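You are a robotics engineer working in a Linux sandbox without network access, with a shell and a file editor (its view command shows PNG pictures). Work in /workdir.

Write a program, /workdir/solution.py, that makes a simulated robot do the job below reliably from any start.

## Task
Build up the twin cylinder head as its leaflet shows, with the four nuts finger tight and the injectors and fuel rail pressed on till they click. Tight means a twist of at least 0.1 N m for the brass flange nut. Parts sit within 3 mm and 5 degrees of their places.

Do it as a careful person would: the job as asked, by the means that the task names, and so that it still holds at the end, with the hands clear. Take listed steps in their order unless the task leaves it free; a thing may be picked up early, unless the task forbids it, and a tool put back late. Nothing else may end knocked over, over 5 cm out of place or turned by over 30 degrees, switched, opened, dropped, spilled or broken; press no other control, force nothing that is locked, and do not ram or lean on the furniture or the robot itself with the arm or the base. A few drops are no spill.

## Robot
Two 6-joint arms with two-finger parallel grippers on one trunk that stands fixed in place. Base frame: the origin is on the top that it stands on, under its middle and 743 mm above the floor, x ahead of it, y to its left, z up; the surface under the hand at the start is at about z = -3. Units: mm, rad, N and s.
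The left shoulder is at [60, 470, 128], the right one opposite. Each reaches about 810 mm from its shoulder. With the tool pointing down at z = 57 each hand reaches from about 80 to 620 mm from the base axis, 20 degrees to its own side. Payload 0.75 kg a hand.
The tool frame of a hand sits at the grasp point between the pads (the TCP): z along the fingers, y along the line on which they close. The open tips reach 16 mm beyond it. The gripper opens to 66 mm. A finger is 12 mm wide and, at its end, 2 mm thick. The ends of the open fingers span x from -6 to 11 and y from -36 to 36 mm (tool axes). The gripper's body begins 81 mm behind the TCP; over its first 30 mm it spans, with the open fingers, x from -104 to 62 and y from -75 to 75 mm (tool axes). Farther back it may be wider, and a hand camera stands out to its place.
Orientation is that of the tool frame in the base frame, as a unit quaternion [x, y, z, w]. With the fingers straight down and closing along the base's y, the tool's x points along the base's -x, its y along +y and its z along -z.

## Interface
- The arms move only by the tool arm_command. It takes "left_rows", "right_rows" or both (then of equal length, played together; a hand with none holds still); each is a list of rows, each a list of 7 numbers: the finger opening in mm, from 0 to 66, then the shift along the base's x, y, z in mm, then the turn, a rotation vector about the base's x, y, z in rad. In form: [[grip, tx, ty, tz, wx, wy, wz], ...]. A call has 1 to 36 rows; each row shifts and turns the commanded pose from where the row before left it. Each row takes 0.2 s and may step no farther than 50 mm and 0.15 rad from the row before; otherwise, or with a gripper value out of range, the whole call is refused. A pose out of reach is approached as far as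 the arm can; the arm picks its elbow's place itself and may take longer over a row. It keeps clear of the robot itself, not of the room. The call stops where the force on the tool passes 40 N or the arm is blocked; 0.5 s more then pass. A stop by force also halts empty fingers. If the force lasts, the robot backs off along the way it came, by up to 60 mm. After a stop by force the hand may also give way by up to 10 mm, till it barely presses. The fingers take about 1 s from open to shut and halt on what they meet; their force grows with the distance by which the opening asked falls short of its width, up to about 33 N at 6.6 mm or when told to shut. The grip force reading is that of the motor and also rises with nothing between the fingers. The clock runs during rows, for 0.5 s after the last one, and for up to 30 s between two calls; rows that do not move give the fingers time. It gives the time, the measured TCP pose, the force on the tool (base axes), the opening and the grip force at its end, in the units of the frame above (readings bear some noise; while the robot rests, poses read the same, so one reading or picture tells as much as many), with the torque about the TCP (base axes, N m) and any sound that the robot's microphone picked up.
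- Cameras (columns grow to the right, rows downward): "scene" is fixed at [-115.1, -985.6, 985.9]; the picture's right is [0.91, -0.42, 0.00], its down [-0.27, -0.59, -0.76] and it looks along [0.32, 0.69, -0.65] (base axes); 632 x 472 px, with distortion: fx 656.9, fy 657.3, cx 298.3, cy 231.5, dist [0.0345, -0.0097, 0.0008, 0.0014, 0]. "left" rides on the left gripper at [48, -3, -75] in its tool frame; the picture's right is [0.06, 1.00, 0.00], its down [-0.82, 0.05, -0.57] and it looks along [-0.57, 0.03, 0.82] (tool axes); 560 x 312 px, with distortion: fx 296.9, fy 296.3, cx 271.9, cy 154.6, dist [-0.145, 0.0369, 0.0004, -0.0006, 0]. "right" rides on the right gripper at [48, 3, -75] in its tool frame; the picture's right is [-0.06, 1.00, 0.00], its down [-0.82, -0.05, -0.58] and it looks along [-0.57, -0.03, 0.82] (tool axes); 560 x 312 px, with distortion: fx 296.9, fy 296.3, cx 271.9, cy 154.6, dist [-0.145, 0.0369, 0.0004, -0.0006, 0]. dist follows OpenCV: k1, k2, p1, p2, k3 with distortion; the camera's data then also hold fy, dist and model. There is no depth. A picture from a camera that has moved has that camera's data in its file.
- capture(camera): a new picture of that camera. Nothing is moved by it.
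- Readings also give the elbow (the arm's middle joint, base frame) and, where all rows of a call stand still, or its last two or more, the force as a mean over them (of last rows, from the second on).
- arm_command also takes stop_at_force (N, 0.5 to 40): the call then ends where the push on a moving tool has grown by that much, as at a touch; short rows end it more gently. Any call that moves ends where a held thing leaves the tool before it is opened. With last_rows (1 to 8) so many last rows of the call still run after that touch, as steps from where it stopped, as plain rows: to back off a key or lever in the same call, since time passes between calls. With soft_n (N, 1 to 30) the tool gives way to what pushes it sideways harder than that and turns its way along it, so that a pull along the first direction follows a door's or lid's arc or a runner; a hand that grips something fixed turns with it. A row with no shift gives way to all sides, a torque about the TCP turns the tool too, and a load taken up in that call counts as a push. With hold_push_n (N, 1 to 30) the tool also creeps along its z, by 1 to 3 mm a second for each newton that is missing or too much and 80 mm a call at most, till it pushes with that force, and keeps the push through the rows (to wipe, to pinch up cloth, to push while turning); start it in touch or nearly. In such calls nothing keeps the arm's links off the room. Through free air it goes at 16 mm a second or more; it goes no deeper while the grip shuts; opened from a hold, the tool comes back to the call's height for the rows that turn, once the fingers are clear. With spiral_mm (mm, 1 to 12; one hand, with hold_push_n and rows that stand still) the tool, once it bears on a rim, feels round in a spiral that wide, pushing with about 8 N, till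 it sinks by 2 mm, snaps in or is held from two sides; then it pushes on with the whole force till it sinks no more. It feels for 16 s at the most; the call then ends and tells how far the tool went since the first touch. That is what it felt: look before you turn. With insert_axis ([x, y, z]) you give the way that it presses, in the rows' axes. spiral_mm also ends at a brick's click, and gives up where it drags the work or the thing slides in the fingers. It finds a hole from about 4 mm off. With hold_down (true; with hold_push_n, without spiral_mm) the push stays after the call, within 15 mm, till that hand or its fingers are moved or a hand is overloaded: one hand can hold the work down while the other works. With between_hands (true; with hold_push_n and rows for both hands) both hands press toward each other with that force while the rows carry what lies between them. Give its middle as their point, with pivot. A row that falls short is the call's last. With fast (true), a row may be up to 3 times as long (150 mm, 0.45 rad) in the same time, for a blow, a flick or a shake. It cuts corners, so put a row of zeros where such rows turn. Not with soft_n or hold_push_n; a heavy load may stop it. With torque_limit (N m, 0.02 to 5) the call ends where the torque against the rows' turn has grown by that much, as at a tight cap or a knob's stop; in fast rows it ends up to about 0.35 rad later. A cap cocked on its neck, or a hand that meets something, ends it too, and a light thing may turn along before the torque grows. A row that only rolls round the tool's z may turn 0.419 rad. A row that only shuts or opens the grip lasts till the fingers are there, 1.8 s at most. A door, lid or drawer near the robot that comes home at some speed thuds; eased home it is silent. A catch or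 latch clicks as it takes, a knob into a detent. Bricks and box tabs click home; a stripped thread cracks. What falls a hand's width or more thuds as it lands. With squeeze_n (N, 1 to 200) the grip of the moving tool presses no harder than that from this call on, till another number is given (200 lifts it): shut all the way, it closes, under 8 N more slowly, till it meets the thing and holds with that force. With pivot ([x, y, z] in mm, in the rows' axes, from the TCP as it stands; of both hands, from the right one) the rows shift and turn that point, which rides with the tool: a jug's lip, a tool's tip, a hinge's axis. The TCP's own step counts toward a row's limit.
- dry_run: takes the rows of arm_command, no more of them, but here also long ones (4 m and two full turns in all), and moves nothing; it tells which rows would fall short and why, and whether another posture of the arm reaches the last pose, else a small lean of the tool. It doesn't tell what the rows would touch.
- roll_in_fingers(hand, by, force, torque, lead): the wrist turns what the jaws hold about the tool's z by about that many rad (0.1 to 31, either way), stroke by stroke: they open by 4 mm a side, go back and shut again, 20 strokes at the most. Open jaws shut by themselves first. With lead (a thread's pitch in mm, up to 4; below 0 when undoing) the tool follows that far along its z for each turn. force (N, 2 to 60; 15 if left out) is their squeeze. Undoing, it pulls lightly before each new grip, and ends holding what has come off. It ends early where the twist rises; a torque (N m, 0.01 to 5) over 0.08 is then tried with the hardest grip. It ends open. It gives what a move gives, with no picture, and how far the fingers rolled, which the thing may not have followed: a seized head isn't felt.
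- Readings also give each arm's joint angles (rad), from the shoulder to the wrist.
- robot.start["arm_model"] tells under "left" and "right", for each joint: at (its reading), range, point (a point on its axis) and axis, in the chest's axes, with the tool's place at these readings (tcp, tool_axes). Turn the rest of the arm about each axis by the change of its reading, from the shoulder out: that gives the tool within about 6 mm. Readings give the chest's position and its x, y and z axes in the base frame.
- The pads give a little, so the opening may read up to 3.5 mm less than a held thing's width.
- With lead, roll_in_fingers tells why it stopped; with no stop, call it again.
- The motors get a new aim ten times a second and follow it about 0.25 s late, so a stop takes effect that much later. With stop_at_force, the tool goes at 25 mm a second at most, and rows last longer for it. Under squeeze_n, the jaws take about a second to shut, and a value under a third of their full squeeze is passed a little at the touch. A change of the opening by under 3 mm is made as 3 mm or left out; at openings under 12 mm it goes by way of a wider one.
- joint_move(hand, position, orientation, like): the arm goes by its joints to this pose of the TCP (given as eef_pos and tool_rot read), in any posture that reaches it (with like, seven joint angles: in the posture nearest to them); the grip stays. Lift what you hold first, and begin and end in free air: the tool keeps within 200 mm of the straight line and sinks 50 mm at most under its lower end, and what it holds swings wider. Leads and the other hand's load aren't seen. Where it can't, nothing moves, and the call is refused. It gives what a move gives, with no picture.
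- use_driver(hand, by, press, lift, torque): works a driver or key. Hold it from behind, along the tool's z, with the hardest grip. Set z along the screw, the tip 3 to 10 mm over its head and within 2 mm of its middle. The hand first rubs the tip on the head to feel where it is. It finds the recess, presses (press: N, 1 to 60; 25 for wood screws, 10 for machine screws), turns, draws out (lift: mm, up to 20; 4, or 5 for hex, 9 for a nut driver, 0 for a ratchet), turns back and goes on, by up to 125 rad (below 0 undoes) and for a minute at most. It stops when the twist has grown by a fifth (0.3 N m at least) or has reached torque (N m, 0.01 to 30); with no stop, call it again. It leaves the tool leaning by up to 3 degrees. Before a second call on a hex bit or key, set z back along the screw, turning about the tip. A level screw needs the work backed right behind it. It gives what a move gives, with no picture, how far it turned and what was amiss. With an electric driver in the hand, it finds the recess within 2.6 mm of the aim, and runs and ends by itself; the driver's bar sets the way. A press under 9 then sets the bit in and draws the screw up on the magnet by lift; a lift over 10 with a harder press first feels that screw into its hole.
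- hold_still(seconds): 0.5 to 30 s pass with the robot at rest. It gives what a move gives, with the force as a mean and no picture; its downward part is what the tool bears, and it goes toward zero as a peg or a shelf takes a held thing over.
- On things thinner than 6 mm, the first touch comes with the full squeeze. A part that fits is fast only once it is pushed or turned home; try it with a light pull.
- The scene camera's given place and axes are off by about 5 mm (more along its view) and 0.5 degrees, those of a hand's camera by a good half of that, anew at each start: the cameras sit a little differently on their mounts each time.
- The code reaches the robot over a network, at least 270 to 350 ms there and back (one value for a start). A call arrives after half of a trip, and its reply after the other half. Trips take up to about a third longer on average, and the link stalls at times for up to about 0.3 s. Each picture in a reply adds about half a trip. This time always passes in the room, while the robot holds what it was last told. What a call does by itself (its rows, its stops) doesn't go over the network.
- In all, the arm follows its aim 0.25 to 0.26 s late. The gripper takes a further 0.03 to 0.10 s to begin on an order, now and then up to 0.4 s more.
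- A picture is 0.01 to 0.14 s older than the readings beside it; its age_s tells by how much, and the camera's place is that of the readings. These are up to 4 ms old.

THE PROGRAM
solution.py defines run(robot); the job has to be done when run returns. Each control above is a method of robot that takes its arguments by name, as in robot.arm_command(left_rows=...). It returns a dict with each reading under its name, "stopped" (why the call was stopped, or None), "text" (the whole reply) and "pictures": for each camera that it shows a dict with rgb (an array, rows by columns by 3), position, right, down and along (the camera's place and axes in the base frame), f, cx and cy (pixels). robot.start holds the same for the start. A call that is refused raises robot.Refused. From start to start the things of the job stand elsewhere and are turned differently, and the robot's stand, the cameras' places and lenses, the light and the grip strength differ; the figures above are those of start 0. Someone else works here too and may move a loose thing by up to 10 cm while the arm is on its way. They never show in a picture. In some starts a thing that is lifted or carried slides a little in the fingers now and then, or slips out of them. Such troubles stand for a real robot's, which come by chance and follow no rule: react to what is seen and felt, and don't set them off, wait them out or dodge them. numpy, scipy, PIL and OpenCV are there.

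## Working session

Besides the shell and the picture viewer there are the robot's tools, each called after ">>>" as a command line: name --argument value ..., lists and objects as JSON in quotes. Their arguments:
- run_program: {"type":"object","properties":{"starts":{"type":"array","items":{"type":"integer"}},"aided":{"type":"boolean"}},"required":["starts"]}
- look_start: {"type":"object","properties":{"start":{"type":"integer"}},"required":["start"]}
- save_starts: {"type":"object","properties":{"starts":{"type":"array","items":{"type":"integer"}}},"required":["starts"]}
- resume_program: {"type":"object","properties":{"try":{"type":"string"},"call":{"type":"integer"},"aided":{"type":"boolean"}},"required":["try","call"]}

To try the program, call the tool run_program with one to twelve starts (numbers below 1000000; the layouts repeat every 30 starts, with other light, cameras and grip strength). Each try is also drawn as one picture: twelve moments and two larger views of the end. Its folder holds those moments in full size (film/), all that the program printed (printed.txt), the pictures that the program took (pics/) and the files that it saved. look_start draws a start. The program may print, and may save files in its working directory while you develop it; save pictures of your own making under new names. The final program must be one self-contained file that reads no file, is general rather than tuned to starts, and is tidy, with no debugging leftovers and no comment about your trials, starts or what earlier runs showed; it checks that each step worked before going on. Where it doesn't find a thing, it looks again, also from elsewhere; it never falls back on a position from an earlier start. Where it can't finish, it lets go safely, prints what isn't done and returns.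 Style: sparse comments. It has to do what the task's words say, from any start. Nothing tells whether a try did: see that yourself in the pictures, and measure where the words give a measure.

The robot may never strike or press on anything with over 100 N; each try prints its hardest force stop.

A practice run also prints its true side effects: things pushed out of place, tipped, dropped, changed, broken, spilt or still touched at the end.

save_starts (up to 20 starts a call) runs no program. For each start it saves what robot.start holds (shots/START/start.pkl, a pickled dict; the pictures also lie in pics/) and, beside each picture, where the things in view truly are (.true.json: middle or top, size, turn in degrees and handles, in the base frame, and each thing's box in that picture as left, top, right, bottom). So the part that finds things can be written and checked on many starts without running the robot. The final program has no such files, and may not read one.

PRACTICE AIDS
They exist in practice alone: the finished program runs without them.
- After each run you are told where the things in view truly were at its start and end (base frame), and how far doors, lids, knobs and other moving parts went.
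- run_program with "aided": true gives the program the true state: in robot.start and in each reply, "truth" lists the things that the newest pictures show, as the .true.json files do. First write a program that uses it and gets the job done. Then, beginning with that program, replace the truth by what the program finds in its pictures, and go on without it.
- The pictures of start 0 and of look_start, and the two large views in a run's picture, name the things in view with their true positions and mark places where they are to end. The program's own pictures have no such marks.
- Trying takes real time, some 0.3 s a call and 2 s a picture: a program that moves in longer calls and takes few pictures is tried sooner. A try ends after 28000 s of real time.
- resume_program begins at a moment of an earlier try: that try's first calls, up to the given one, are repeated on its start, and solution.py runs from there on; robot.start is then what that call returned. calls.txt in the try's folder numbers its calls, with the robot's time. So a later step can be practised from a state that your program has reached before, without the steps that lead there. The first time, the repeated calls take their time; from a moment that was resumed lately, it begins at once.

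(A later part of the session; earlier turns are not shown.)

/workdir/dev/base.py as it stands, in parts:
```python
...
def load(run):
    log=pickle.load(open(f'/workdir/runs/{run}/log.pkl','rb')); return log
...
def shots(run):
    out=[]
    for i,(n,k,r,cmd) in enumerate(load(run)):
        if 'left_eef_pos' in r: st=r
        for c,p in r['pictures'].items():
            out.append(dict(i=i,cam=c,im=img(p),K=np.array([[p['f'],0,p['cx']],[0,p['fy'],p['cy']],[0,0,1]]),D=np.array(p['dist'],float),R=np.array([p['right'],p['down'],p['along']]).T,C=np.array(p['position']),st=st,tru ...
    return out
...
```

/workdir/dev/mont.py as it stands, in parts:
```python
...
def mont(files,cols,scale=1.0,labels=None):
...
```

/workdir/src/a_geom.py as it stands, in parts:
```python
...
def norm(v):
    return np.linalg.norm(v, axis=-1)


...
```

```bash
cd /workdir && cat src/a_geom.py src/b_pic.py dev/build.py
```

```text
"""Builds up the twin cylinder head: tappets, camshaft, caps, nuts, injectors and fuel rail."""
import itertools

import cv2
import numpy as np
from scipy import ndimage
from scipy.spatial.transform import Rotation

# ---------------------------------------------------------------- geometry

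EX, EY, EZ = np.eye(3)


def turn(axis, angle):
    """Pose turned about coordinate axis 0, 1 or 2."""
    T = np.eye(4)
    i, j = (axis + 1) % 3, (axis + 2) % 3
    T[i, i] = T[j, j] = np.cos(angle)
    T[j, i] = np.sin(angle)
    T[i, j] = -T[j, i]
    return T


def shift(x=0.0, y=0.0, z=0.0):
    T = np.eye(4)
    T[:3, 3] = x, y, z
    return T


def spin(rotvec):
    T = np.eye(4)
    T[:3, :3] = cv2.Rodrigues(np.asarray(rotvec, float))[0]
    return T


def inv(T):
    out = np.eye(4)
    out[:3, :3] = T[:3, :3].T
    out[:3, 3] = -T[:3, 3] @ T[:3, :3]
    return out


def apply(T, points):
    return np.asarray(points, float) @ T[:3, :3].T + T[:3, 3]


def norm(v):
    return np.linalg.norm(v, axis=-1)


def unit(v):
    return v / (np.linalg.norm(v, axis=-1, keepdims=True) + 1e-12)


def between(A, B):
    """Shift and rotation vector, in base axes, that lead from pose A to pose B."""
    return np.r_[B[:3, 3] - A[:3, 3], Rotation.from_matrix(B[:3, :3] @ A[:3, :3].T).as_rotvec()]


def moved(T, step):
    out = spin(step[3:]) @ T
    out[:3, 3] = T[:3, 3] + step[:3]
    return out


def ring(radius, count, z=0.0):
    a = np.arange(count) * 2 * np.pi / count
    return np.c_[radius * np.cos(a), radius * np.sin(a), np.full(count, z)]


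def grid(*axes):
    return np.stack(np.meshgrid(*axes, indexing="ij"), -1).reshape(-1, len(axes)).astype(float)


DOWN = turn(1, np.pi)

# ---------------------------------------------------------------- kinematics

SIDE = {"left": -1.0, "right": 1.0}
UPPER_ARM, ELBOW_OFFSET, FOREARM, HAND = 300.0, 59.55, 300.0, 199.8
JOINT_LOW = np.array([-2.0, -1.3, 0.45, -2.9, 0.25, -3.0])
JOINT_HIGH = np.array([2.0, 1.19, 2.75, 2.9, 2.16, 3.0])
JOINT_MID = np.array([0.8, 0.4, 1.1, 0.0, 1.6, 0.0])
TIP_X, TIP_Z, OPEN = 3.0, 16.0, 66.0


class Kinematics:
    """One arm: the model that its readings follow, and the true one as far as it is calibrated."""

    def __init__(self, hand, chest, mount):
        self.side = SIDE[hand]
        self.shoulder = np.array([60.0, -470.0 * self.side, chest[2]])
        self.mount = mount
        x, y, z = self.shoulder
        # kind (shift, turn, joint), axis, nominal value or joint number, spread of its error
        self.chain = [
            ("s", 0, x, 1.0), ("s", 1, y, 1.0), ("s", 2, z, 1.0), ("t", 0, 0, .004), ("t", 1, 0, .004),
            ("j", 2, 0, .04), ("t", 0, 0, .004),
            ("j", 1, 1, .015), ("s", 0, ELBOW_OFFSET, 0.5), ("s", 1, 0, 0.5), ("s", 2, UPPER_ARM, 0.7),
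            ("t", 0, 0, .003), ("t", 2, 0, .003),
            ("j", 1, 2, .015), ("t", 0, 0, .003), ("s", 2, FOREARM, 0.7),
            ("j", 2, 3, .04), ("t", 0, 0, .004),
            ("j", 1, 4, .04), ("t", 0, 0, .005), ("s", 0, 0, 0.3), ("s", 1, 0, 0.3), ("s", 2, HAND, 1.0),
            ("j", 2, 5, .04)]
        self.tool_at = len(self.chain)
        self.chain += [("s", a, 0, 2.0) for a in range(3)] + [("t", a, 0, .004) for a in range(3)]
        # After the chain's errors come each joint's gain error and its sag under gravity.
        self.spread = np.r_[[c[3] for c in self.chain], [.004] * 6, [1e-5, .005, .005, .003, .004, 1e-5]]
        self.error = np.zeros(len(self.spread))
        self.joint_rows = [i for i, c in enumerate(self.chain) if c[0] == "j"]

    def frames(self, q):
        """Elbow, wrist and tool as the readings have them."""
        s = self.side
        elbow = shift(*self.shoulder) @ turn(2, s * q[0]) @ turn(1, q[1]) @ shift(ELBOW_OFFSET, 0, UPPER_ARM)
        wrist = elbow @ turn(1, q[2]) @ shift(z=FOREARM)
        return elbow, wrist, wrist @ turn(2, s * q[3]) @ turn(1, q[4]) @ turn(2, s * q[5]) @ shift(z=HAND)

    def read_pose(self, q):
        return self.frames(q)[2]

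    def read_joints(self, T):
        w = T[:3, 3] - HAND * T[:3, 2] - self.shoulder
        upper, crank = np.hypot(ELBOW_OFFSET, UPPER_ARM), np.arctan2(ELBOW_OFFSET, UPPER_ARM)
        c = np.clip((w @ w - upper ** 2 - FOREARM ** 2) / (2 * upper * FOREARM), -1, 1)
        bend, heading = np.arccos(c), np.arctan2(w[1], w[0])
        lift = np.arctan2(np.hypot(w[0], w[1]), w[2]) - np.arctan2(FOREARM * np.sin(bend), upper + FOREARM * c)
        M = (turn(2, heading) @ turn(1, lift + bend)).T @ T
        s = self.side
        return np.array([s * heading, lift - crank, bend + crank, s * np.arctan2(M[1, 2], M[0, 2]),
                         np.arccos(np.clip(M[2, 2], -1, 1)), s * np.arctan2(M[2, 1], -M[2, 0])])

    def true_poses(self, q, twists=False):
        """True tool and camera; on request also how the camera moves with each error."""
        elbow, wrist, tool = self.frames(q)
        axes = np.array([EZ, elbow[:3, 1], elbow[:3, 1], self.side * wrist[:3, 2],
                         (wrist @ turn(2, self.side * q[3]))[:3, 1], EZ])
        arms = tool[:3, 3] - 100 * tool[:3, 2] - [self.shoulder, self.shoulder, elbow[:3, 3], *[wrist[:3, 3]] * 3]
        load = (arms[:, 0] * axes[:, 1] - arms[:, 1] * axes[:, 0]) / 300
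        n = len(self.chain)
        true_q = q + self.error[n:n + 6] * (q - JOINT_MID) + self.error[n + 6:] * load
        T, ways, origins = np.eye(4), np.zeros((n, 3)), np.zeros((n, 3))
        for i, (kind, axis, value, _) in enumerate(self.chain):
            if i == self.tool_at:
                tool, T = T, T @ shift(*self.mount[:3, 3])
            sign = self.side if kind == "j" and axis == 2 else 1.0
            amount = sign * ((true_q[value] if kind == "j" else value) + self.error[i])
            ways[i], origins[i] = sign * T[:3, axis], T[:3, 3]
            T = shift(*(amount * ways[i])) @ T if kind == "s" else T @ turn(axis, amount)
        camera = T @ shift(*-self.mount[:3, 3]) @ self.mount
        if not twists:
            return tool, camera
        slides = np.array([[c[0] == "s"] for c in self.chain])
        tw = np.where(slides, np.c_[ways, 0 * ways], np.c_[np.cross(origins, ways), ways])
        joints = tw[self.joint_rows]
        return tool, camera, np.vstack([tw, joints * (q - JOINT_MID)[:, None], joints * load[:, None]])

    def true_pose(self, q):
        return self.true_poses(q)[0]

    def solve(self, T, rounds=4):
        """Joint readings at which the tool truly has pose T, or None."""
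        aim = T
        for _ in range(rounds):
            q = self.read_joints(aim)
            aim = T @ inv(self.true_pose(q)) @ self.read_pose(q)
        q = self.read_joints(aim)
        return q if np.all(q > JOINT_LOW) and np.all(q < JOINT_HIGH) else None

    def jacobian(self, q):
        here = self.read_pose(q)
        return np.array([between(here, self.read_pose(q + 1e-5 * e)) for e in np.eye(6)]).T / 1e-5


# ---------------------------------------------------------------- pictures

def camera_pose(data):
    T = shift(*data["position"])
    T[:3, :3] = Rotation.from_matrix(np.array([data["right"], data["down"], data["along"]]).T).as_matrix()
    return T


def finger_sections(gap):
    """Corners of one finger (on the +y side) in sections from its tip to its root."""
    sections = [(TIP_Z, -2.5, 8.5, 0.0, 1.0), (-20, -13, 19, 1.5, 13), (-48, -23, 27, 3, 22),
                (-58, -26, 33, 4, 25), (-68, -28, 35, 5, 25), (-80, -25, 25, 5, 25)]
    return np.array([grid([x0, x1], [gap / 2 + y0, gap / 2 + y1], [z]) for z, x0, x1, y0, y1 in sections])


def sample(image, uv):
    flat = np.asarray(uv, np.float32).reshape(-1, 1, 2)
    parts = [cv2.remap(image, flat[i:i + 30000], None, cv2.INTER_LINEAR) for i in range(0, len(flat), 30000)]
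    return np.concatenate(parts).reshape(np.shape(uv)[:-1] + image.shape[2:])


class Picture:
    def __init__(self, data, kin=None, gap=OPEN):
        self.rgb = np.asarray(data["rgb"], np.uint8)
        self.focal = np.array([data["f"], data.get("fy", data["f"])])
        self.centre = np.array([data["cx"], data["cy"]])
        self.dist = np.array(data.get("dist", np.zeros(5)), float)
        self.kin, self.gap = kin, gap
        self.camera, self.tool = camera_pose(data), None
        self.marks = []
        self.smooth = cv2.GaussianBlur(self.rgb.astype(np.float32), (0, 0), 0.7)
        self.grey = self.smooth.mean(2)
        self.clear = np.ones(self.grey.shape, np.float32)
        if kin:
            self.q = kin.read_joints(self.camera @ inv(kin.mount))
            self.slack = np.zeros(6)
            self.update()
            self.mask_fingers()

    def update(self):
        self.tool, self.camera = self.kin.true_poses(self.q + self.slack)

    def mask_fingers(self):
        self.clear[:] = 1
        corners = finger_sections(self.gap)[:5]
        fine = np.concatenate([np.linspace(a, b, 4) for a, b in zip(corners, corners[1:])])
        for side in (1, -1):
            uv = self.project(apply(self.tool, fine * [1, side, 1]))
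            for a, b in zip(uv, uv[1:]):
                cv2.fillConvexPoly(self.clear, cv2.convexHull(np.vstack([a, b]).round().astype(np.int32)), 0)
        self.clear = cv2.erode(self.clear, np.ones((3, 3)))

    @property
    def eye(self):
        return self.camera[:3, 3]

    def pixels(self, local):
        x = local[..., :2] / np.maximum(local[..., 2:], 1e-3)
        r2 = np.minimum((x * x).sum(-1, keepdims=True), 2.5)
        k1, k2, p1, p2, k3 = self.dist
        skew = np.array([p2, p1])
        x = np.clip(x, -9, 9)
        x = x * (1 + r2 * (k1 + r2 * (k2 + r2 * k3)) + 2 * (x @ skew)[..., None]) + r2 * skew
        return x * self.focal + self.centre

    def project(self, points):
        return self.pixels((points - self.eye) @ self.camera[:3, :3])

    def rays(self, uv):
        x = ((np.asarray(uv, float) - self.centre) / self.focal).reshape(-1, 1, 2)
        x = cv2.undistortPointsIter(x, np.eye(3), self.dist, None, None, (cv2.TERM_CRITERIA_COUNT, 12, 0))[:, 0]
        return (np.c_[x, np.ones(len(x))] @ self.camera[:3, :3].T).reshape(np.shape(uv)[:-1] + (3,))

    def hit(self, uv, z):
        """Where the rays through these pixels meet the level z."""
        rays = self.rays(uv)
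        return self.eye + rays * (z - self.eye[2]) / np.minimum(rays[..., 2:], -1e-3)

    def sees(self, points):
        return sample(self.clear, self.project(points)) > 0.99

    def dark_spots(self):
        """Pixel outlines of the round dark spots on light ground."""
        ground = cv2.morphologyEx(self.grey, cv2.MORPH_CLOSE, cv2.getStructuringElement(cv2.MORPH_ELLIPSE, (31, 31)))
        dark = ((self.grey < 0.62 * ground) & (ground > 50)).astype(np.uint8)
        spots = []
        for outline in cv2.findContours(dark, cv2.RETR_LIST, cv2.CHAIN_APPROX_NONE)[0]:
            area = cv2.contourArea(outline)
            if len(outline) >= 8 and 6 < area < 900:
                _, (a, b), _ = cv2.fitEllipse(outline)
                if area > 0.85 * np.pi * a * b / 4 and b < 3 * a:
                    spots.append(outline[:, 0].astype(float))
        return spots

    def hole_centre(self, T, radius, start=None):
        """Exact pixel of a dark disc's middle that should lie at pose T, or None if it isn't wholly seen."""
        middle = self.project(T[:3, 3])
        circle = ring(1, 24)
        spokes = self.project(apply(T, circle * radius)) - middle
        if norm(spokes).min() < 1.8:
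            return None
        uv = middle if start is None else start
        reach = np.linspace(0.45, 1.55, 34)
        basis = circle + EZ
        for _ in range(4):
            at = uv + spokes[:, None] * reach[:, None]
            values = sample(self.grey, at)
            rise = np.maximum(np.gradient(values, axis=1), 0) ** 3 + 1e-9
            edge = rise @ reach / rise.sum(1)
            fit = np.linalg.lstsq(basis, edge, rcond=None)[0]
            uv = uv + fit[0] * (spokes[0] - spokes[12]) / 2 + fit[1] * (spokes[6] - spokes[18]) / 2
        whole = sample(self.clear, at).min() > 0.99 and np.all(values[:, 0] < 0.8 * values[:, -1])
        return uv if whole and np.std(edge - basis @ fit) < 0.05 and abs(fit[2] - 1) < 0.17 else None


def finger_tips(pictures):
    """Pixels of the two open fingertips, from pictures with different things behind them."""
    first = pictures[0]
    light = np.log(np.percentile([p.grey for p in pictures], 60, axis=0).astype(np.float32) + 10)
    tips = []
    for side in (1, -1):
        y = side * OPEN / 2
        tip = np.array([TIP_X, y, TIP_Z])
        corners = tip + [[-10.3, side * 0.7, -16], [-5.15, 0, 0], [5.15, 0, 0], [9.3, side * 5.6, -16]]
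        uv = first.project(apply(first.tool, corners))
        points = np.vstack([np.linspace(a, b, 12)[1:-1] for a, b in zip(uv, uv[1:])])
        normals = np.repeat(unit(np.diff(uv, axis=0))[:, ::-1] * [1, -1], 10, axis=0)
        normals *= np.sign(((points - uv.mean(0)) * normals).sum(1))[:, None]
        offset = np.zeros(2)
        for span, step, depth in ((26, 1.0, 2.0), (1.5, 0.1, 0.7)):
            tries = offset + grid(*[np.arange(-span, span + step / 2, step)] * 2)
            at = points + tries[:, None]
            image = light if step == 1.0 else np.exp(light)
            contrast = sample(image, at + depth * normals) - sample(image, at - depth * normals)
            offset = tries[np.sqrt(np.maximum(contrast, 0)).sum(1).argmax()]
        tips.append((tip, first.project(apply(first.tool, tip)) + offset))
    return tips


# ---------------------------------------------------------------- the head, and calibration on it
# Lengths of the head and its parts are for size 1 and are multiplied by the size seen.
# Head frame: origin in the middle of the deck, x away from the manifold, y toward the gear.

MARKS = np.vstack([grid([-37, 37], [-68, 0, 68], [0]), grid([-75], [-40, 40], [-35.7])])
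MARK_RADII = np.array([4.55] * 6 + [7.3] * 2)
DECK_HEIGHT = 78.0


class Head:
    """The head's pose and size, found together with the errors of both arms."""

    def __init__(self):
        self.state = None  # x, y, z, yaw, size
        self.pictures = []
        self.tips = {}

    @property
    def size(self):
        return self.state[4]

    @property
    def pose(self):
        return shift(*self.state[:3]) @ turn(2, self.state[3])

    @property
    def bench(self):
        return self.state[2] - DECK_HEIGHT * self.size

    def at(self, x=0.0, y=0.0, z=0.0):
        return self.pose @ shift(*(self.size * np.array([x, y, z])))

    def match(self, picture):
        """Look for the pattern of the deck's holes anywhere in a picture: (rough state, mark pixels)."""
        found = []
        for outline in picture.dark_spots():
            flat = picture.hit(outline, DECK_HEIGHT - 5)
            width = np.sqrt(cv2.contourArea(flat[:, :2].astype(np.float32)) / np.pi)
            if 2.3 < width < 8 and norm(flat[0] - picture.eye) < 600:
                found.append(outline.mean(0))
        if len(found) < 5:
            return None
        found = np.array(found)
        seen = np.array([picture.hit(found, DECK_HEIGHT - 5 + z)[:, :2] @ [1, 1j] for z in MARKS[:, 2]])
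        model = MARKS[:, :2] @ [1, 1j]
        best = (0, None, None, None)
        for i, k in itertools.combinations(range(6), 2):
            factor = (seen[0][:, None] - seen[0]) / (model[i] - model[k])
            for a, b in np.argwhere((np.abs(np.abs(factor) - 1) < 0.2) & (np.abs(np.angle(factor)) < 0.7)):
                origin = seen[0, a] - factor[a, b] * model[i]
                if self.state is not None and abs(origin - self.state[:2] @ [1, 1j]) > 34:
                    continue
                miss = np.abs((origin + factor[a, b] * model)[:, None] - seen)
                score = np.maximum(0, 1 - (miss.min(1) / 6) ** 2).sum()
                if score > best[0]:
                    best = (score, origin, factor[a, b], miss)
        score, origin, factor, miss = best
        if score < (5.2 if self.state is None else 4.2):
            return None
        state = np.array([origin.real, origin.imag, DECK_HEIGHT - 5, np.angle(factor), abs(factor)])
        return state, {m: found[miss[m].argmin()] for m in range(len(MARKS)) if miss[m].min() < 6}

    def observe(self, picture, search=False):
        """Measure the marks in a picture; without search only where they are expected."""
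        state, starts = self.state, dict.fromkeys(range(len(MARKS)))
        if search:
            state, starts = self.match(picture) or (state, {})
        marks = []
        for m, start in starts.items():
            T = shift(*state[:3]) @ turn(2, state[3]) @ shift(*(MARKS[m] * state[4]))
            uv = picture.hole_centre(T, MARK_RADII[m] * state[4], start)
            if uv is not None:
                marks.append((m, uv))
        if len(marks) < (4 if search else 1):
            return False
        picture.marks = marks
        if self.state is None:
            self.state = state
        if picture not in self.pictures:
            self.pictures.append(picture)
        return True

    def linearise(self, picture):
        """Pixel misses of a picture's marks, and how they change with the head's state and the arm's errors."""
        _, camera, twists = picture.kin.true_poses(picture.q, True)
        points = apply(self.pose, MARKS[[m for m, _ in picture.marks]] * self.size)
        local = apply(inv(camera), points)
        uv = picture.pixels(local)
        slope = np.stack([picture.pixels(local + 1e-3 * row) - uv for row in camera[:3, :3]], -1) / 1e-3
        offsets = points - self.state[:3]
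        by_head = np.stack(np.broadcast_arrays(EX, EY, EZ, np.cross(EZ, offsets), offsets / self.size), -1)
        by_arm = -(twists[:, :3] + np.cross(twists[:, 3:], points[:, None])).transpose(0, 2, 1)
        miss = np.array([seen for _, seen in picture.marks]) - uv
        return miss.ravel(), (slope @ by_head).reshape(-1, 5), (slope @ by_arm).reshape(-1, len(twists))

    def adjust(self, rounds=2):
        """Bundle adjustment over all pictures of the head."""
        kins = list(self.tips)
        n = len(kins[0].spread)
        spread = np.concatenate([[200, 200, 10, 1, 0.1]] + [k.spread for k in kins])
        for left in range(rounds - 1, -1, -1):
            value = np.concatenate([[0, 0, self.bench + 5, 0, self.size - 1]] + [k.error for k in kins])
            normal, pull = np.diag(spread ** -2.0), -value / spread ** 2
            for picture in self.pictures:
                miss, by_head, by_arm = self.linearise(picture)
                cols = np.r_[0:5, 5 + n * kins.index(picture.kin) + np.arange(n)]
                joints = by_arm[:, picture.kin.joint_rows] * 6e-4  # the encoders' steps
                rest = miss
                for _ in range(2):
                    noise = 0.04 + np.repeat(norm(rest.reshape(-1, 2)) ** 2, 2) * 0.2 / 9 ** left
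                    weight = np.linalg.inv(np.diag(noise) + joints @ joints.T)
                    rest = noise * (weight @ miss)
                picture.slack = np.clip(6e-4 * joints.T @ weight @ miss, -.002, .002)
                J = np.c_[by_head, by_arm]
                normal[np.ix_(cols, cols)] += J.T @ weight @ J
                pull[cols] += J.T @ weight @ miss
            for number, kin in enumerate(kins):
                picture, tips = self.tips[kin]
                tool, camera, twists = kin.true_poses(picture.q, True)
                cols = kin.tool_at + np.arange(6)
                for tip, seen in tips:
                    point = apply(tool, tip)
                    uv = picture.pixels(apply(inv(camera), point))
                    drift = twists[cols, :3] + np.cross(twists[cols, 3:], point)
                    J = (picture.pixels(apply(inv(camera), point - 1e-5 * drift)) - uv).T / 1e-5
                    at = 5 + n * number + cols
                    normal[np.ix_(at, at)] += J.T @ J / 0.3 ** 2
                    pull[at] += J.T @ (seen - uv) / 0.3 ** 2
            step = spread * np.linalg.solve(normal * np.outer(spread, spread), pull * spread)
            self.state = self.state + step[:5]
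            for number, kin in enumerate(kins):
                kin.error = kin.error + step[5 + n * number:][:n]
        for picture in self.pictures:
            picture.update()


import sys,glob
src=''.join(open(f).read() for f in sorted(glob.glob('/workdir/src/*.py')))
open('/workdir/dev/sol.py','w').write(src.rstrip()+'\n')
if len(sys.argv)>1:
    src+='\n'+open('/workdir/dev/wrap.py').read()+'\n'+open(sys.argv[1]).read()
open('/workdir/solution.py','w').write(src.rstrip()+'\n')
compile(src,'solution.py','exec')
```

```bash
cd /workdir && cat dev/base.py dev/mont.py dev/crop.py; ls v shots/12 shots/12/pics runs/007_start12 | head -120
```

```text
import numpy as np, pickle, time, cv2
from scipy.spatial.transform import Rotation as Rot
np.set_printoptions(precision=3,suppress=True,linewidth=200)
SIDE={'left':-1.,'right':1.}
LO=np.array([-3.054,-1.815,0.30,-3.054,-1.832,-3.054]); HI=np.array([3.054,1.221,3.106,3.054,2.199,3.054])
def rot(v): return Rot.from_rotvec(v).as_matrix()
def rv(R): return Rot.from_matrix(R).as_rotvec()
def Rz(a): c,s=np.cos(a),np.sin(a); return np.array([[c,-s,0],[s,c,0],[0,0,1.]])
def Ry(a): c,s=np.cos(a),np.sin(a); return np.array([[c,0,s],[0,1.,0],[-s,0,c]])
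def Rx(a): c,s=np.cos(a),np.sin(a); return np.array([[1.,0,0],[0,c,-s],[0,s,c]])
DOWN=np.diag([-1.,1,-1])
def shoulder(h): return np.array([60,-470*SIDE[h],127.9])
def fk(h,q):
    s=SIDE[h]; A=Rz(s*q[0])@Ry(q[1]); B=A@Ry(q[2]); R=B@Rz(s*q[3])@Ry(q[4])@Rz(s*q[5])
    return shoulder(h)+A@[59.55,0,300]+B[:,2]*300+R[:,2]*199.8,R
def ik(h,p,R):
    s=SIDE[h]; w=np.array(p)-R[:,2]*199.8-shoulder(h)
    a=np.arctan2(w[1],w[0]); r=np.hypot(w[0],w[1]); L=np.hypot(59.55,300); g=np.arctan2(59.55,300)
    c=(r*r+w[2]**2-L*L-300**2)/(2*L*300)
    if abs(c)>1: return None
    e=np.arccos(c); q2=np.arctan2(r,w[2])-np.arctan2(300*np.sin(e),L+300*c)-g; q3=e+g
    M=(Rz(a)@Ry(q2+q3)).T@R
    q=np.array([s*a,q2,q3,s*np.arctan2(M[1,2],M[0,2]),np.arccos(np.clip(M[2,2],-1,1)),s*np.arctan2(M[2,1],-M[2,0])])
    return q if (q>LO).all() and (q<HI).all() else None
def jq(r,h): return np.delete(np.array(r[h+'_joint angles']),2)
CAMP={'left':np.array([46.85,-2.0,-74.6]),'right':np.array([45.8,3.45,-75.6])}
class Rig:
    def __init__(s,robot):
        s.robot=robot; s.st=robot.start; s.log=[]; s.truth=robot.start.get('truth')
        s.cmd={h:s.pose(h) for h in SIDE}; s.g={h:66 for h in SIDE}
        s.log.append(('start',{},s.pack(robot.start),dict(s.cmd)))
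    def pack(s,r):
        r=dict(r); r['pictures']={c:{**p,'rgb':cv2.imencode('.png',p['rgb'][...,::-1])[1]} for c,p in r['pictures'].items()}; return r
    def pose(s,h): return np.array(s.st[h+'_eef_pos']),fk(h,jq(s.st,h))[1]
    def call(s,n,**k):
        for h in SIDE:
            if n=='arm_command' and h+'_rows' in k:
                k[h+'_rows']=[[float(x) for x in r] for r in k[h+'_rows']]
                p,R=s.cmd[h]
                for r in k[h+'_rows']: p=p+r[1:4]; R=rot(r[4:])@R; s.g[h]=r[0]
                s.cmd[h]=(p,R)
        r=getattr(s.robot,n)(**k)
        s.log.append((n,k,s.pack(r),dict(s.cmd)))
        if 'left_eef_pos' in r: s.st=r
        s.truth=r.get('truth')
        ex={a:b for a,b in r.items() if not a.startswith(('left_','right_','chest','left joints','right joints')) and a not in('t','text','truth','pictures','taken') and b is not None}
        if ex: print(len(s.log)-1,n,ex)
        return r
    def rows(s,h,rows,**k): return s.call('arm_command',**{h+'_rows':rows},**k)
    def move(s,h,p,R,g=None,rest=1,**k):
        g=s.g[h] if g is None else g
        p0,R0=s.cmd[h]; q0=ik(h,p0,R0); q1=ik(h,p,R)
        if q1 is None: print('unreachable',h,p); return None
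        if q0 is None: q0=jq(s.st,h)
        p=np.array(p,float)
        n=int(max(np.linalg.norm(p-p0)/30,np.abs(q1-q0).max()/.10))+1
        while 1:
            rows=[];a,A=p0,R0
            for i in range(1,n+1):
                b=p0+(p-p0)*i/n; B=fk(h,q0+(q1-q0)*i/n)[1]
                rows.append([g,*(b-a),*rv(B@A.T)]);a,A=b,B
            if max(np.linalg.norm(r[4:]) for r in rows)<.145: break
            n+=2
        rows+=[[g,0,0,0,0,0,0]]*rest
        for i in range(0,len(rows),36):
            r=s.rows(h,rows[i:i+36],**k)
            if r['stopped']: break
        return r
    def cap(s,c): return s.call('capture',camera=c)
    def view(s,h,P,dist,yaw,pitch,roll=0,up=.3):
        R=Rz(np.radians(yaw))@Ry(np.radians(pitch))@Rx(np.radians(roll))@DOWN
        d=np.array([-.574,0,.818])+up*np.array([.818,0,.574]); d/=np.linalg.norm(d)
        return np.array(P)-R@(d*dist+CAMP[h]),R
    def save(s): pickle.dump(s.log,open('log.pkl','wb'))
def jac(h,q):
    p,R=fk(h,q); J=np.zeros((6,6))
    for j in range(6):
        d=q.copy(); d[j]+=1e-5; p2,R2=fk(h,d); J[:3,j]=(p2-p)/1e-5; J[3:,j]=rv(R2@R.T)/1e-5
    return J
def tau(r,h):
    J=jac(h,jq(r,h)); return J.T@np.r_[np.array(r.get(h+'_mean force',r[h+'_force']))/1000,r[h+'_moment']]
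def load(run):
    log=pickle.load(open(f'/workdir/runs/{run}/log.pkl','rb')); return log
def img(p): return cv2.imdecode(p['rgb'],1)
def shots(run):
    out=[]
    for i,(n,k,r,cmd) in enumerate(load(run)):
        if 'left_eef_pos' in r: st=r
        for c,p in r['pictures'].items():
            out.append(dict(i=i,cam=c,im=img(p),K=np.array([[p['f'],0,p['cx']],[0,p['fy'],p['cy']],[0,0,1]]),D=np.array(p['dist'],float),R=np.array([p['right'],p['down'],p['along']]).T,C=np.array(p['position']),st=st,truth=r.get('truth')))
    return out
def dark_blobs(im,amin=12,amax=900):
    g=cv2.GaussianBlur(im.astype(np.float32).mean(2),(0,0),.7)
    bg=cv2.morphologyEx(g,cv2.MORPH_CLOSE,cv2.getStructuringElement(cv2.MORPH_ELLIPSE,(31,31)))
    m=(g<.62*bg)&(bg>60)
    n,l,s,c=cv2.connectedComponentsWithStats(m.astype(np.uint8))
    out=[]
    for i in range(1,n):
        x,y,w,h,a=s[i]
        if not amin<=a<=amax or x==0 or y==0 or x+w==im.shape[1] or y+h==im.shape[0]: continue
        yy,xx=np.nonzero(l==i); ev=np.linalg.eigvalsh(np.cov(xx,yy))
        if ev[0]<=0 or a/(4*np.pi*np.sqrt(ev.prod()))<.93 or ev[1]/ev[0]>7: continue
        out.append((*c[i],a))
    return np.array(out).reshape(-1,3)
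class Fit: pass
def gn(res,x,npri=0,it=8):
    x=np.array(x,float)
    for k in range(it):
        r=res(x); J=np.array([(res(x+1e-5*e)-r)/1e-5 for e in np.eye(len(x))]).T
        c=max(2.,3*np.median(np.abs(r)))
        w=1/np.sqrt(1+(r/c)**2); 
        if npri: w[-npri:]=1
        x-=np.linalg.lstsq(J*w[:,None],r*w,rcond=None)[0]
    f=Fit(); f.x=x; f.fun=res(x); f.cost=np.sum(np.log1p((f.fun/2)**2))*2; f.sd=np.sqrt(np.diag(np.linalg.pinv((J*w[:,None]).T@(J*w[:,None])))); return f
import cv2,sys,numpy as np
def mont(files,cols,scale=1.0,labels=None):
    ims=[cv2.imread(f) if isinstance(f,str) else f for f in files]
    ims=[cv2.resize(i,None,fx=scale,fy=scale,interpolation=cv2.INTER_CUBIC if scale>1 else cv2.INTER_AREA) for i in ims]
    h=max(i.shape[0] for i in ims);w=max(i.shape[1] for i in ims)
    rows=(len(ims)+cols-1)//cols
    o=np.zeros((rows*h,cols*w,3),np.uint8)
    for k,i in enumerate(ims):
        r,c=divmod(k,cols); o[r*h:r*h+i.shape[0],c*w:c*w+i.shape[1]]=i
        if labels: cv2.putText(o,str(labels[k]),(c*w+4,r*h+16),0,0.5,(0,255,255),1,cv2.LINE_AA)
    return o
if __name__=='__main__':
    out,cols,scale=sys.argv[1],int(sys.argv[2]),float(sys.argv[3])
    fs=sys.argv[4:]
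    cv2.imwrite(out,mont(fs,cols,scale,[f.replace('runs/','').replace('pics/','').replace('.png','')[-30:] for f in fs]))
import sys; sys.path.insert(0,'/workdir/dev')
from base import *
from mont import mont
run,out,cols,sc=sys.argv[1],sys.argv[2],int(sys.argv[3]),float(sys.argv[4])
x0,y0,x1,y1=map(int,sys.argv[5].split(','))
ids=list(map(int,sys.argv[6:]))
S={s['i']:s for s in shots(run)}
cv2.imwrite(out,mont([S[i]['im'][y0:y1,x0:x1][::-1,::-1].copy() for i in ids],cols,sc,ids))
runs/007_start12:
calls.txt
film
film.png
log.pkl
pics
printed.txt
solution.py

shots/12:
pics
start.pkl

shots/12/pics:
000_left.json
000_left.png
000_left.true.json
000_right.json
000_right.png
000_right.true.json
000_scene.json
000_scene.png
000_scene.true.json

v:
a.jpg
a.png
b.jpg
```

View /workdir/start0/pics/000_scene.png

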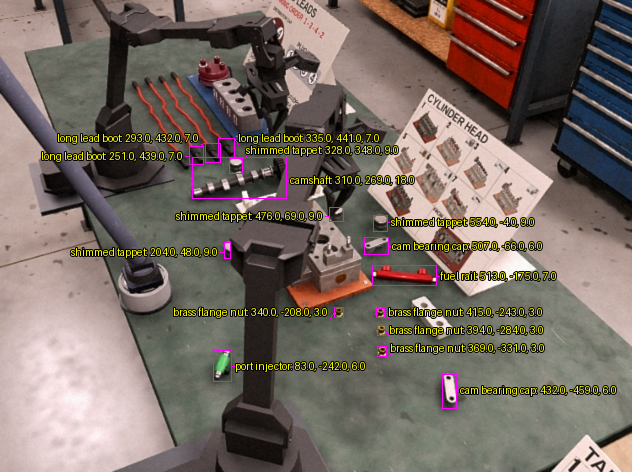

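```bash
cd /workdir && python3 -c "
import sys; sys.path.insert(0,'dev')
from base import *
from mont import mont
S=shots('007_start12')
print([(s['i'],s['cam']) for s in S])
ims=[s['im'][::-1,::-1].copy() for s in S if s['cam']!='scene']
ids=[s['i'] for s in S if s['cam']!='scene']
cv2.imwrite('v/a.jpg',mont(ims[:36],6,0.55,ids[:36]))
"; cat runs/007_start12/solution.py | head -80
```

```text
[(0, 'scene'), (0, 'right'), (0, 'left'), (4, 'right'), (6, 'right'), (8, 'right'), (10, 'right'), (13, 'right'), (15, 'right'), (19, 'right'), (21, 'right'), (25, 'right'), (27, 'right'), (30, 'right'), (34, 'right'), (36, 'right'), (38, 'right'), (40, 'right'), (43, 'right'), (45, 'right'), (49, 'right'), (53, 'right'), (57, 'right'), (61, 'right'), (65, 'right'), (67, 'right'), (69, 'right'), (71, 'right'), (73, 'right'), (75, 'right'), (78, 'left'), (82, 'left'), (85, 'left'), (89, 'left'), (91, 'left'), (95, 'left'), (97, 'left')]
import sys; sys.path.insert(0,'/workdir/dev')
from base import *
OFF={'left':np.radians([-2.65,-0.03,-0.01,2.88,2.66,0.52]),'right':np.radians([-0.08,0.3,-0.24,2.96,-3.33,1.51])}
def run(robot):
    g=Rig(robot)
    def go(h,p,R,**k):
        q=ik(h,p,R)
        if q is None: print('no',p); return False
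        g.move(h,*fk(h,q-OFF[h]),rest=2,**k); return True
    def see(h,name,P,views):
        for i,(d,y,pt) in enumerate(views):
            while 1:
                p,R=g.view(h,P,d,y,pt,0,.25)
                if p[2]>P[2]+42: break
                d+=5
            if i==0: go(h,[p[0],p[1],180],R)
            if go(h,p,R): g.cap(h); print(len(g.log)-1,name,d,y,pt)
        go(h,[p[0],p[1],180],R)
    g.move('left',[330,330,280],DOWN)
    see('right','inj',[394,-371,4],[(120,0,35),(120,-90,35),(120,0,-25),(120,-90,-25),(120,90,-25),(120,170,-10)])
    see('right','nut',[331,-339,1],[(120,0,35),(120,0,-30)])
    see('right','cap',[258,-281,4],[(120,0,35),(120,126,-25),(120,-54,-25)])
    see('right','rail',[409,-202,5],[(160,-15,35),(150,75,-20),(170,-15,-15),(150,150,0)])
    see('right','stand',[495,-215,15],[(150,0,20),(150,60,-10)])
    see('right','leaf',[560,-105,40],[(140,0,-30)])
    see('right','leaf',[580,-65,115],[(140,10,-40)])
    see('right','leaf',[600,-160,180],[(140,10,-40)])
    see('right','leaf',[600,-65,180],[(140,20,-40)])
    g.move('right',[330,-330,280],DOWN)
    for gap in (50,35,20,12,0,66):
        r=g.rows('right',[[gap,0,0,0,0,0,0]]); g.cap('right'); print(len(g.log)-1,gap,r['right_finger_gap'],r['right_grasp_force'],r['t'])
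    see('left','leaf',[585,30,115],[(140,-10,-40)])
    see('left','leaf',[570,80,40],[(140,0,-30)])
    see('left','cam',[534,342,40],[(200,0,30),(200,0,-20)])
    see('left','tap',[319,312,15],[(120,0,35),(120,-30,-30)])
    go('left',[300,60,250],Rz(-np.pi/2)@Ry(-1.2)@DOWN)
    for yaw in(0,90):
        go('right',[300,-50,240],Rz(np.radians(yaw))@DOWN); g.cap('left'); print(len(g.log)-1,'hand')
    g.save()
```

View /workdir/v/a.jpg

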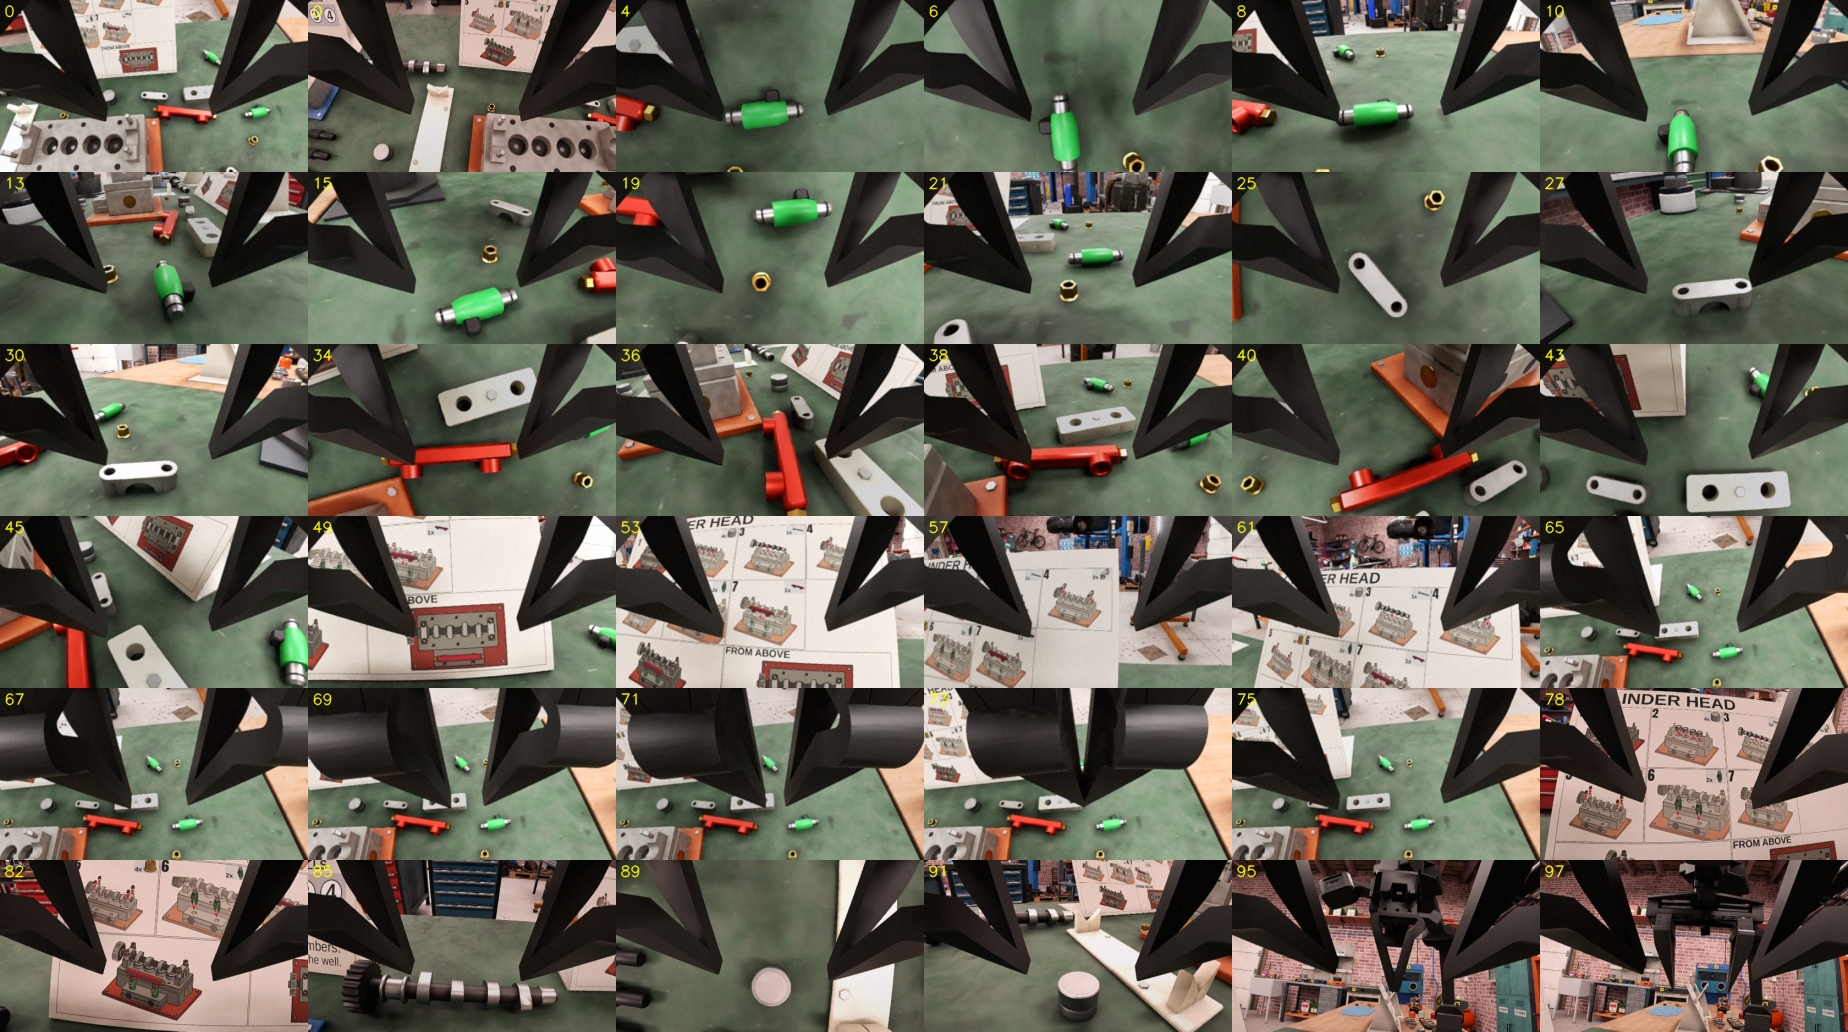

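```bash
cd /workdir && cat > dev/truth.py <<'E'
import json,glob,numpy as np
def things(s):
    out=[]
    for f in sorted(glob.glob(f'/workdir/shots/{s}/pics/*.true.json')):
        d=json.load(open(f))
        d=d if isinstance(d,list) else d.get('things',d)
        for t in d:
            c=np.array(t['centre'])
            if not any(o['name']==t['name'] and np.linalg.norm(c-o['centre'])<3 for o in out): out.append(t)
    return out
E
python3 - <<'E'
import sys; sys.path.insert(0,'/workdir/dev')
from truth import *
import cv2
print(things(12)[:2])
im=np.full((900,1500,3),255,np.uint8)
P=lambda x,y:(int(750-y),int(820-x))
col={'shimmed tappet':(200,0,0),'camshaft':(0,0,0),'cam bearing cap':(150,150,150),'brass flange nut':(0,180,230),'port injector':(0,180,0),'fuel rail':(0,0,220)}
names={}
for s in range(30):
    for t in things(s):
        names[t['name']]=names.get(t['name'],0)+1
        if t['name'] in col: cv2.circle(im,P(*t['centre'][:2]),5,col[t['name']],-1)
        elif 'leaflet' in t['name'] or 'chart' in t['name']:
            a=np.radians(t['yaw']); R=np.array([[np.cos(a),-np.sin(a)],[np.sin(a),np.cos(a)]])
            pts=np.array([[1,1],[1,-1],[-1,-1],[-1,1]])*np.array(t['size'][:2])/2@R.T+t['centre'][:2]
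            cv2.polylines(im,[np.array([P(*p) for p in pts])],True,(220,180,220),1)
        else: cv2.circle(im,P(*t['centre'][:2]),2,(200,0,200),-1)
for y in(470,-470):
    for r in(150,300,450,595,700): cv2.circle(im,P(60,y),r,(200,200,200),1)
cv2.circle(im,P(0,0),45,(0,0,0),1)
cv2.imwrite('/workdir/v/a.png',im); print(names)
E
```

```text
[{'name': 'shimmed tappet', 'centre': [319.0, 312.0, 8.0], 'size': [33.0, 33.0, 27.0], 'yaw': -44.0, 'tilt': 0, 'foot_top_z': [-6.0, 21.0], 'box': [403, 17, 442, 51]}, {'name': 'shimmed tappet', 'centre': [246.0, 346.0, 8.0], 'size': [33.0, 33.0, 27.0], 'yaw': 11.0, 'tilt': 0, 'foot_top_z': [-6.0, 21.0], 'box': [454, -15, 474, -11]}]
{'shimmed tappet': 118, 'camshaft': 30, 'cam bearing cap': 58, 'brass flange nut': 117, 'port injector': 58, 'fuel rail': 30, 'long lead boot': 31, 'cylinder head leaflet': 20, 'firing order chart': 5}
```

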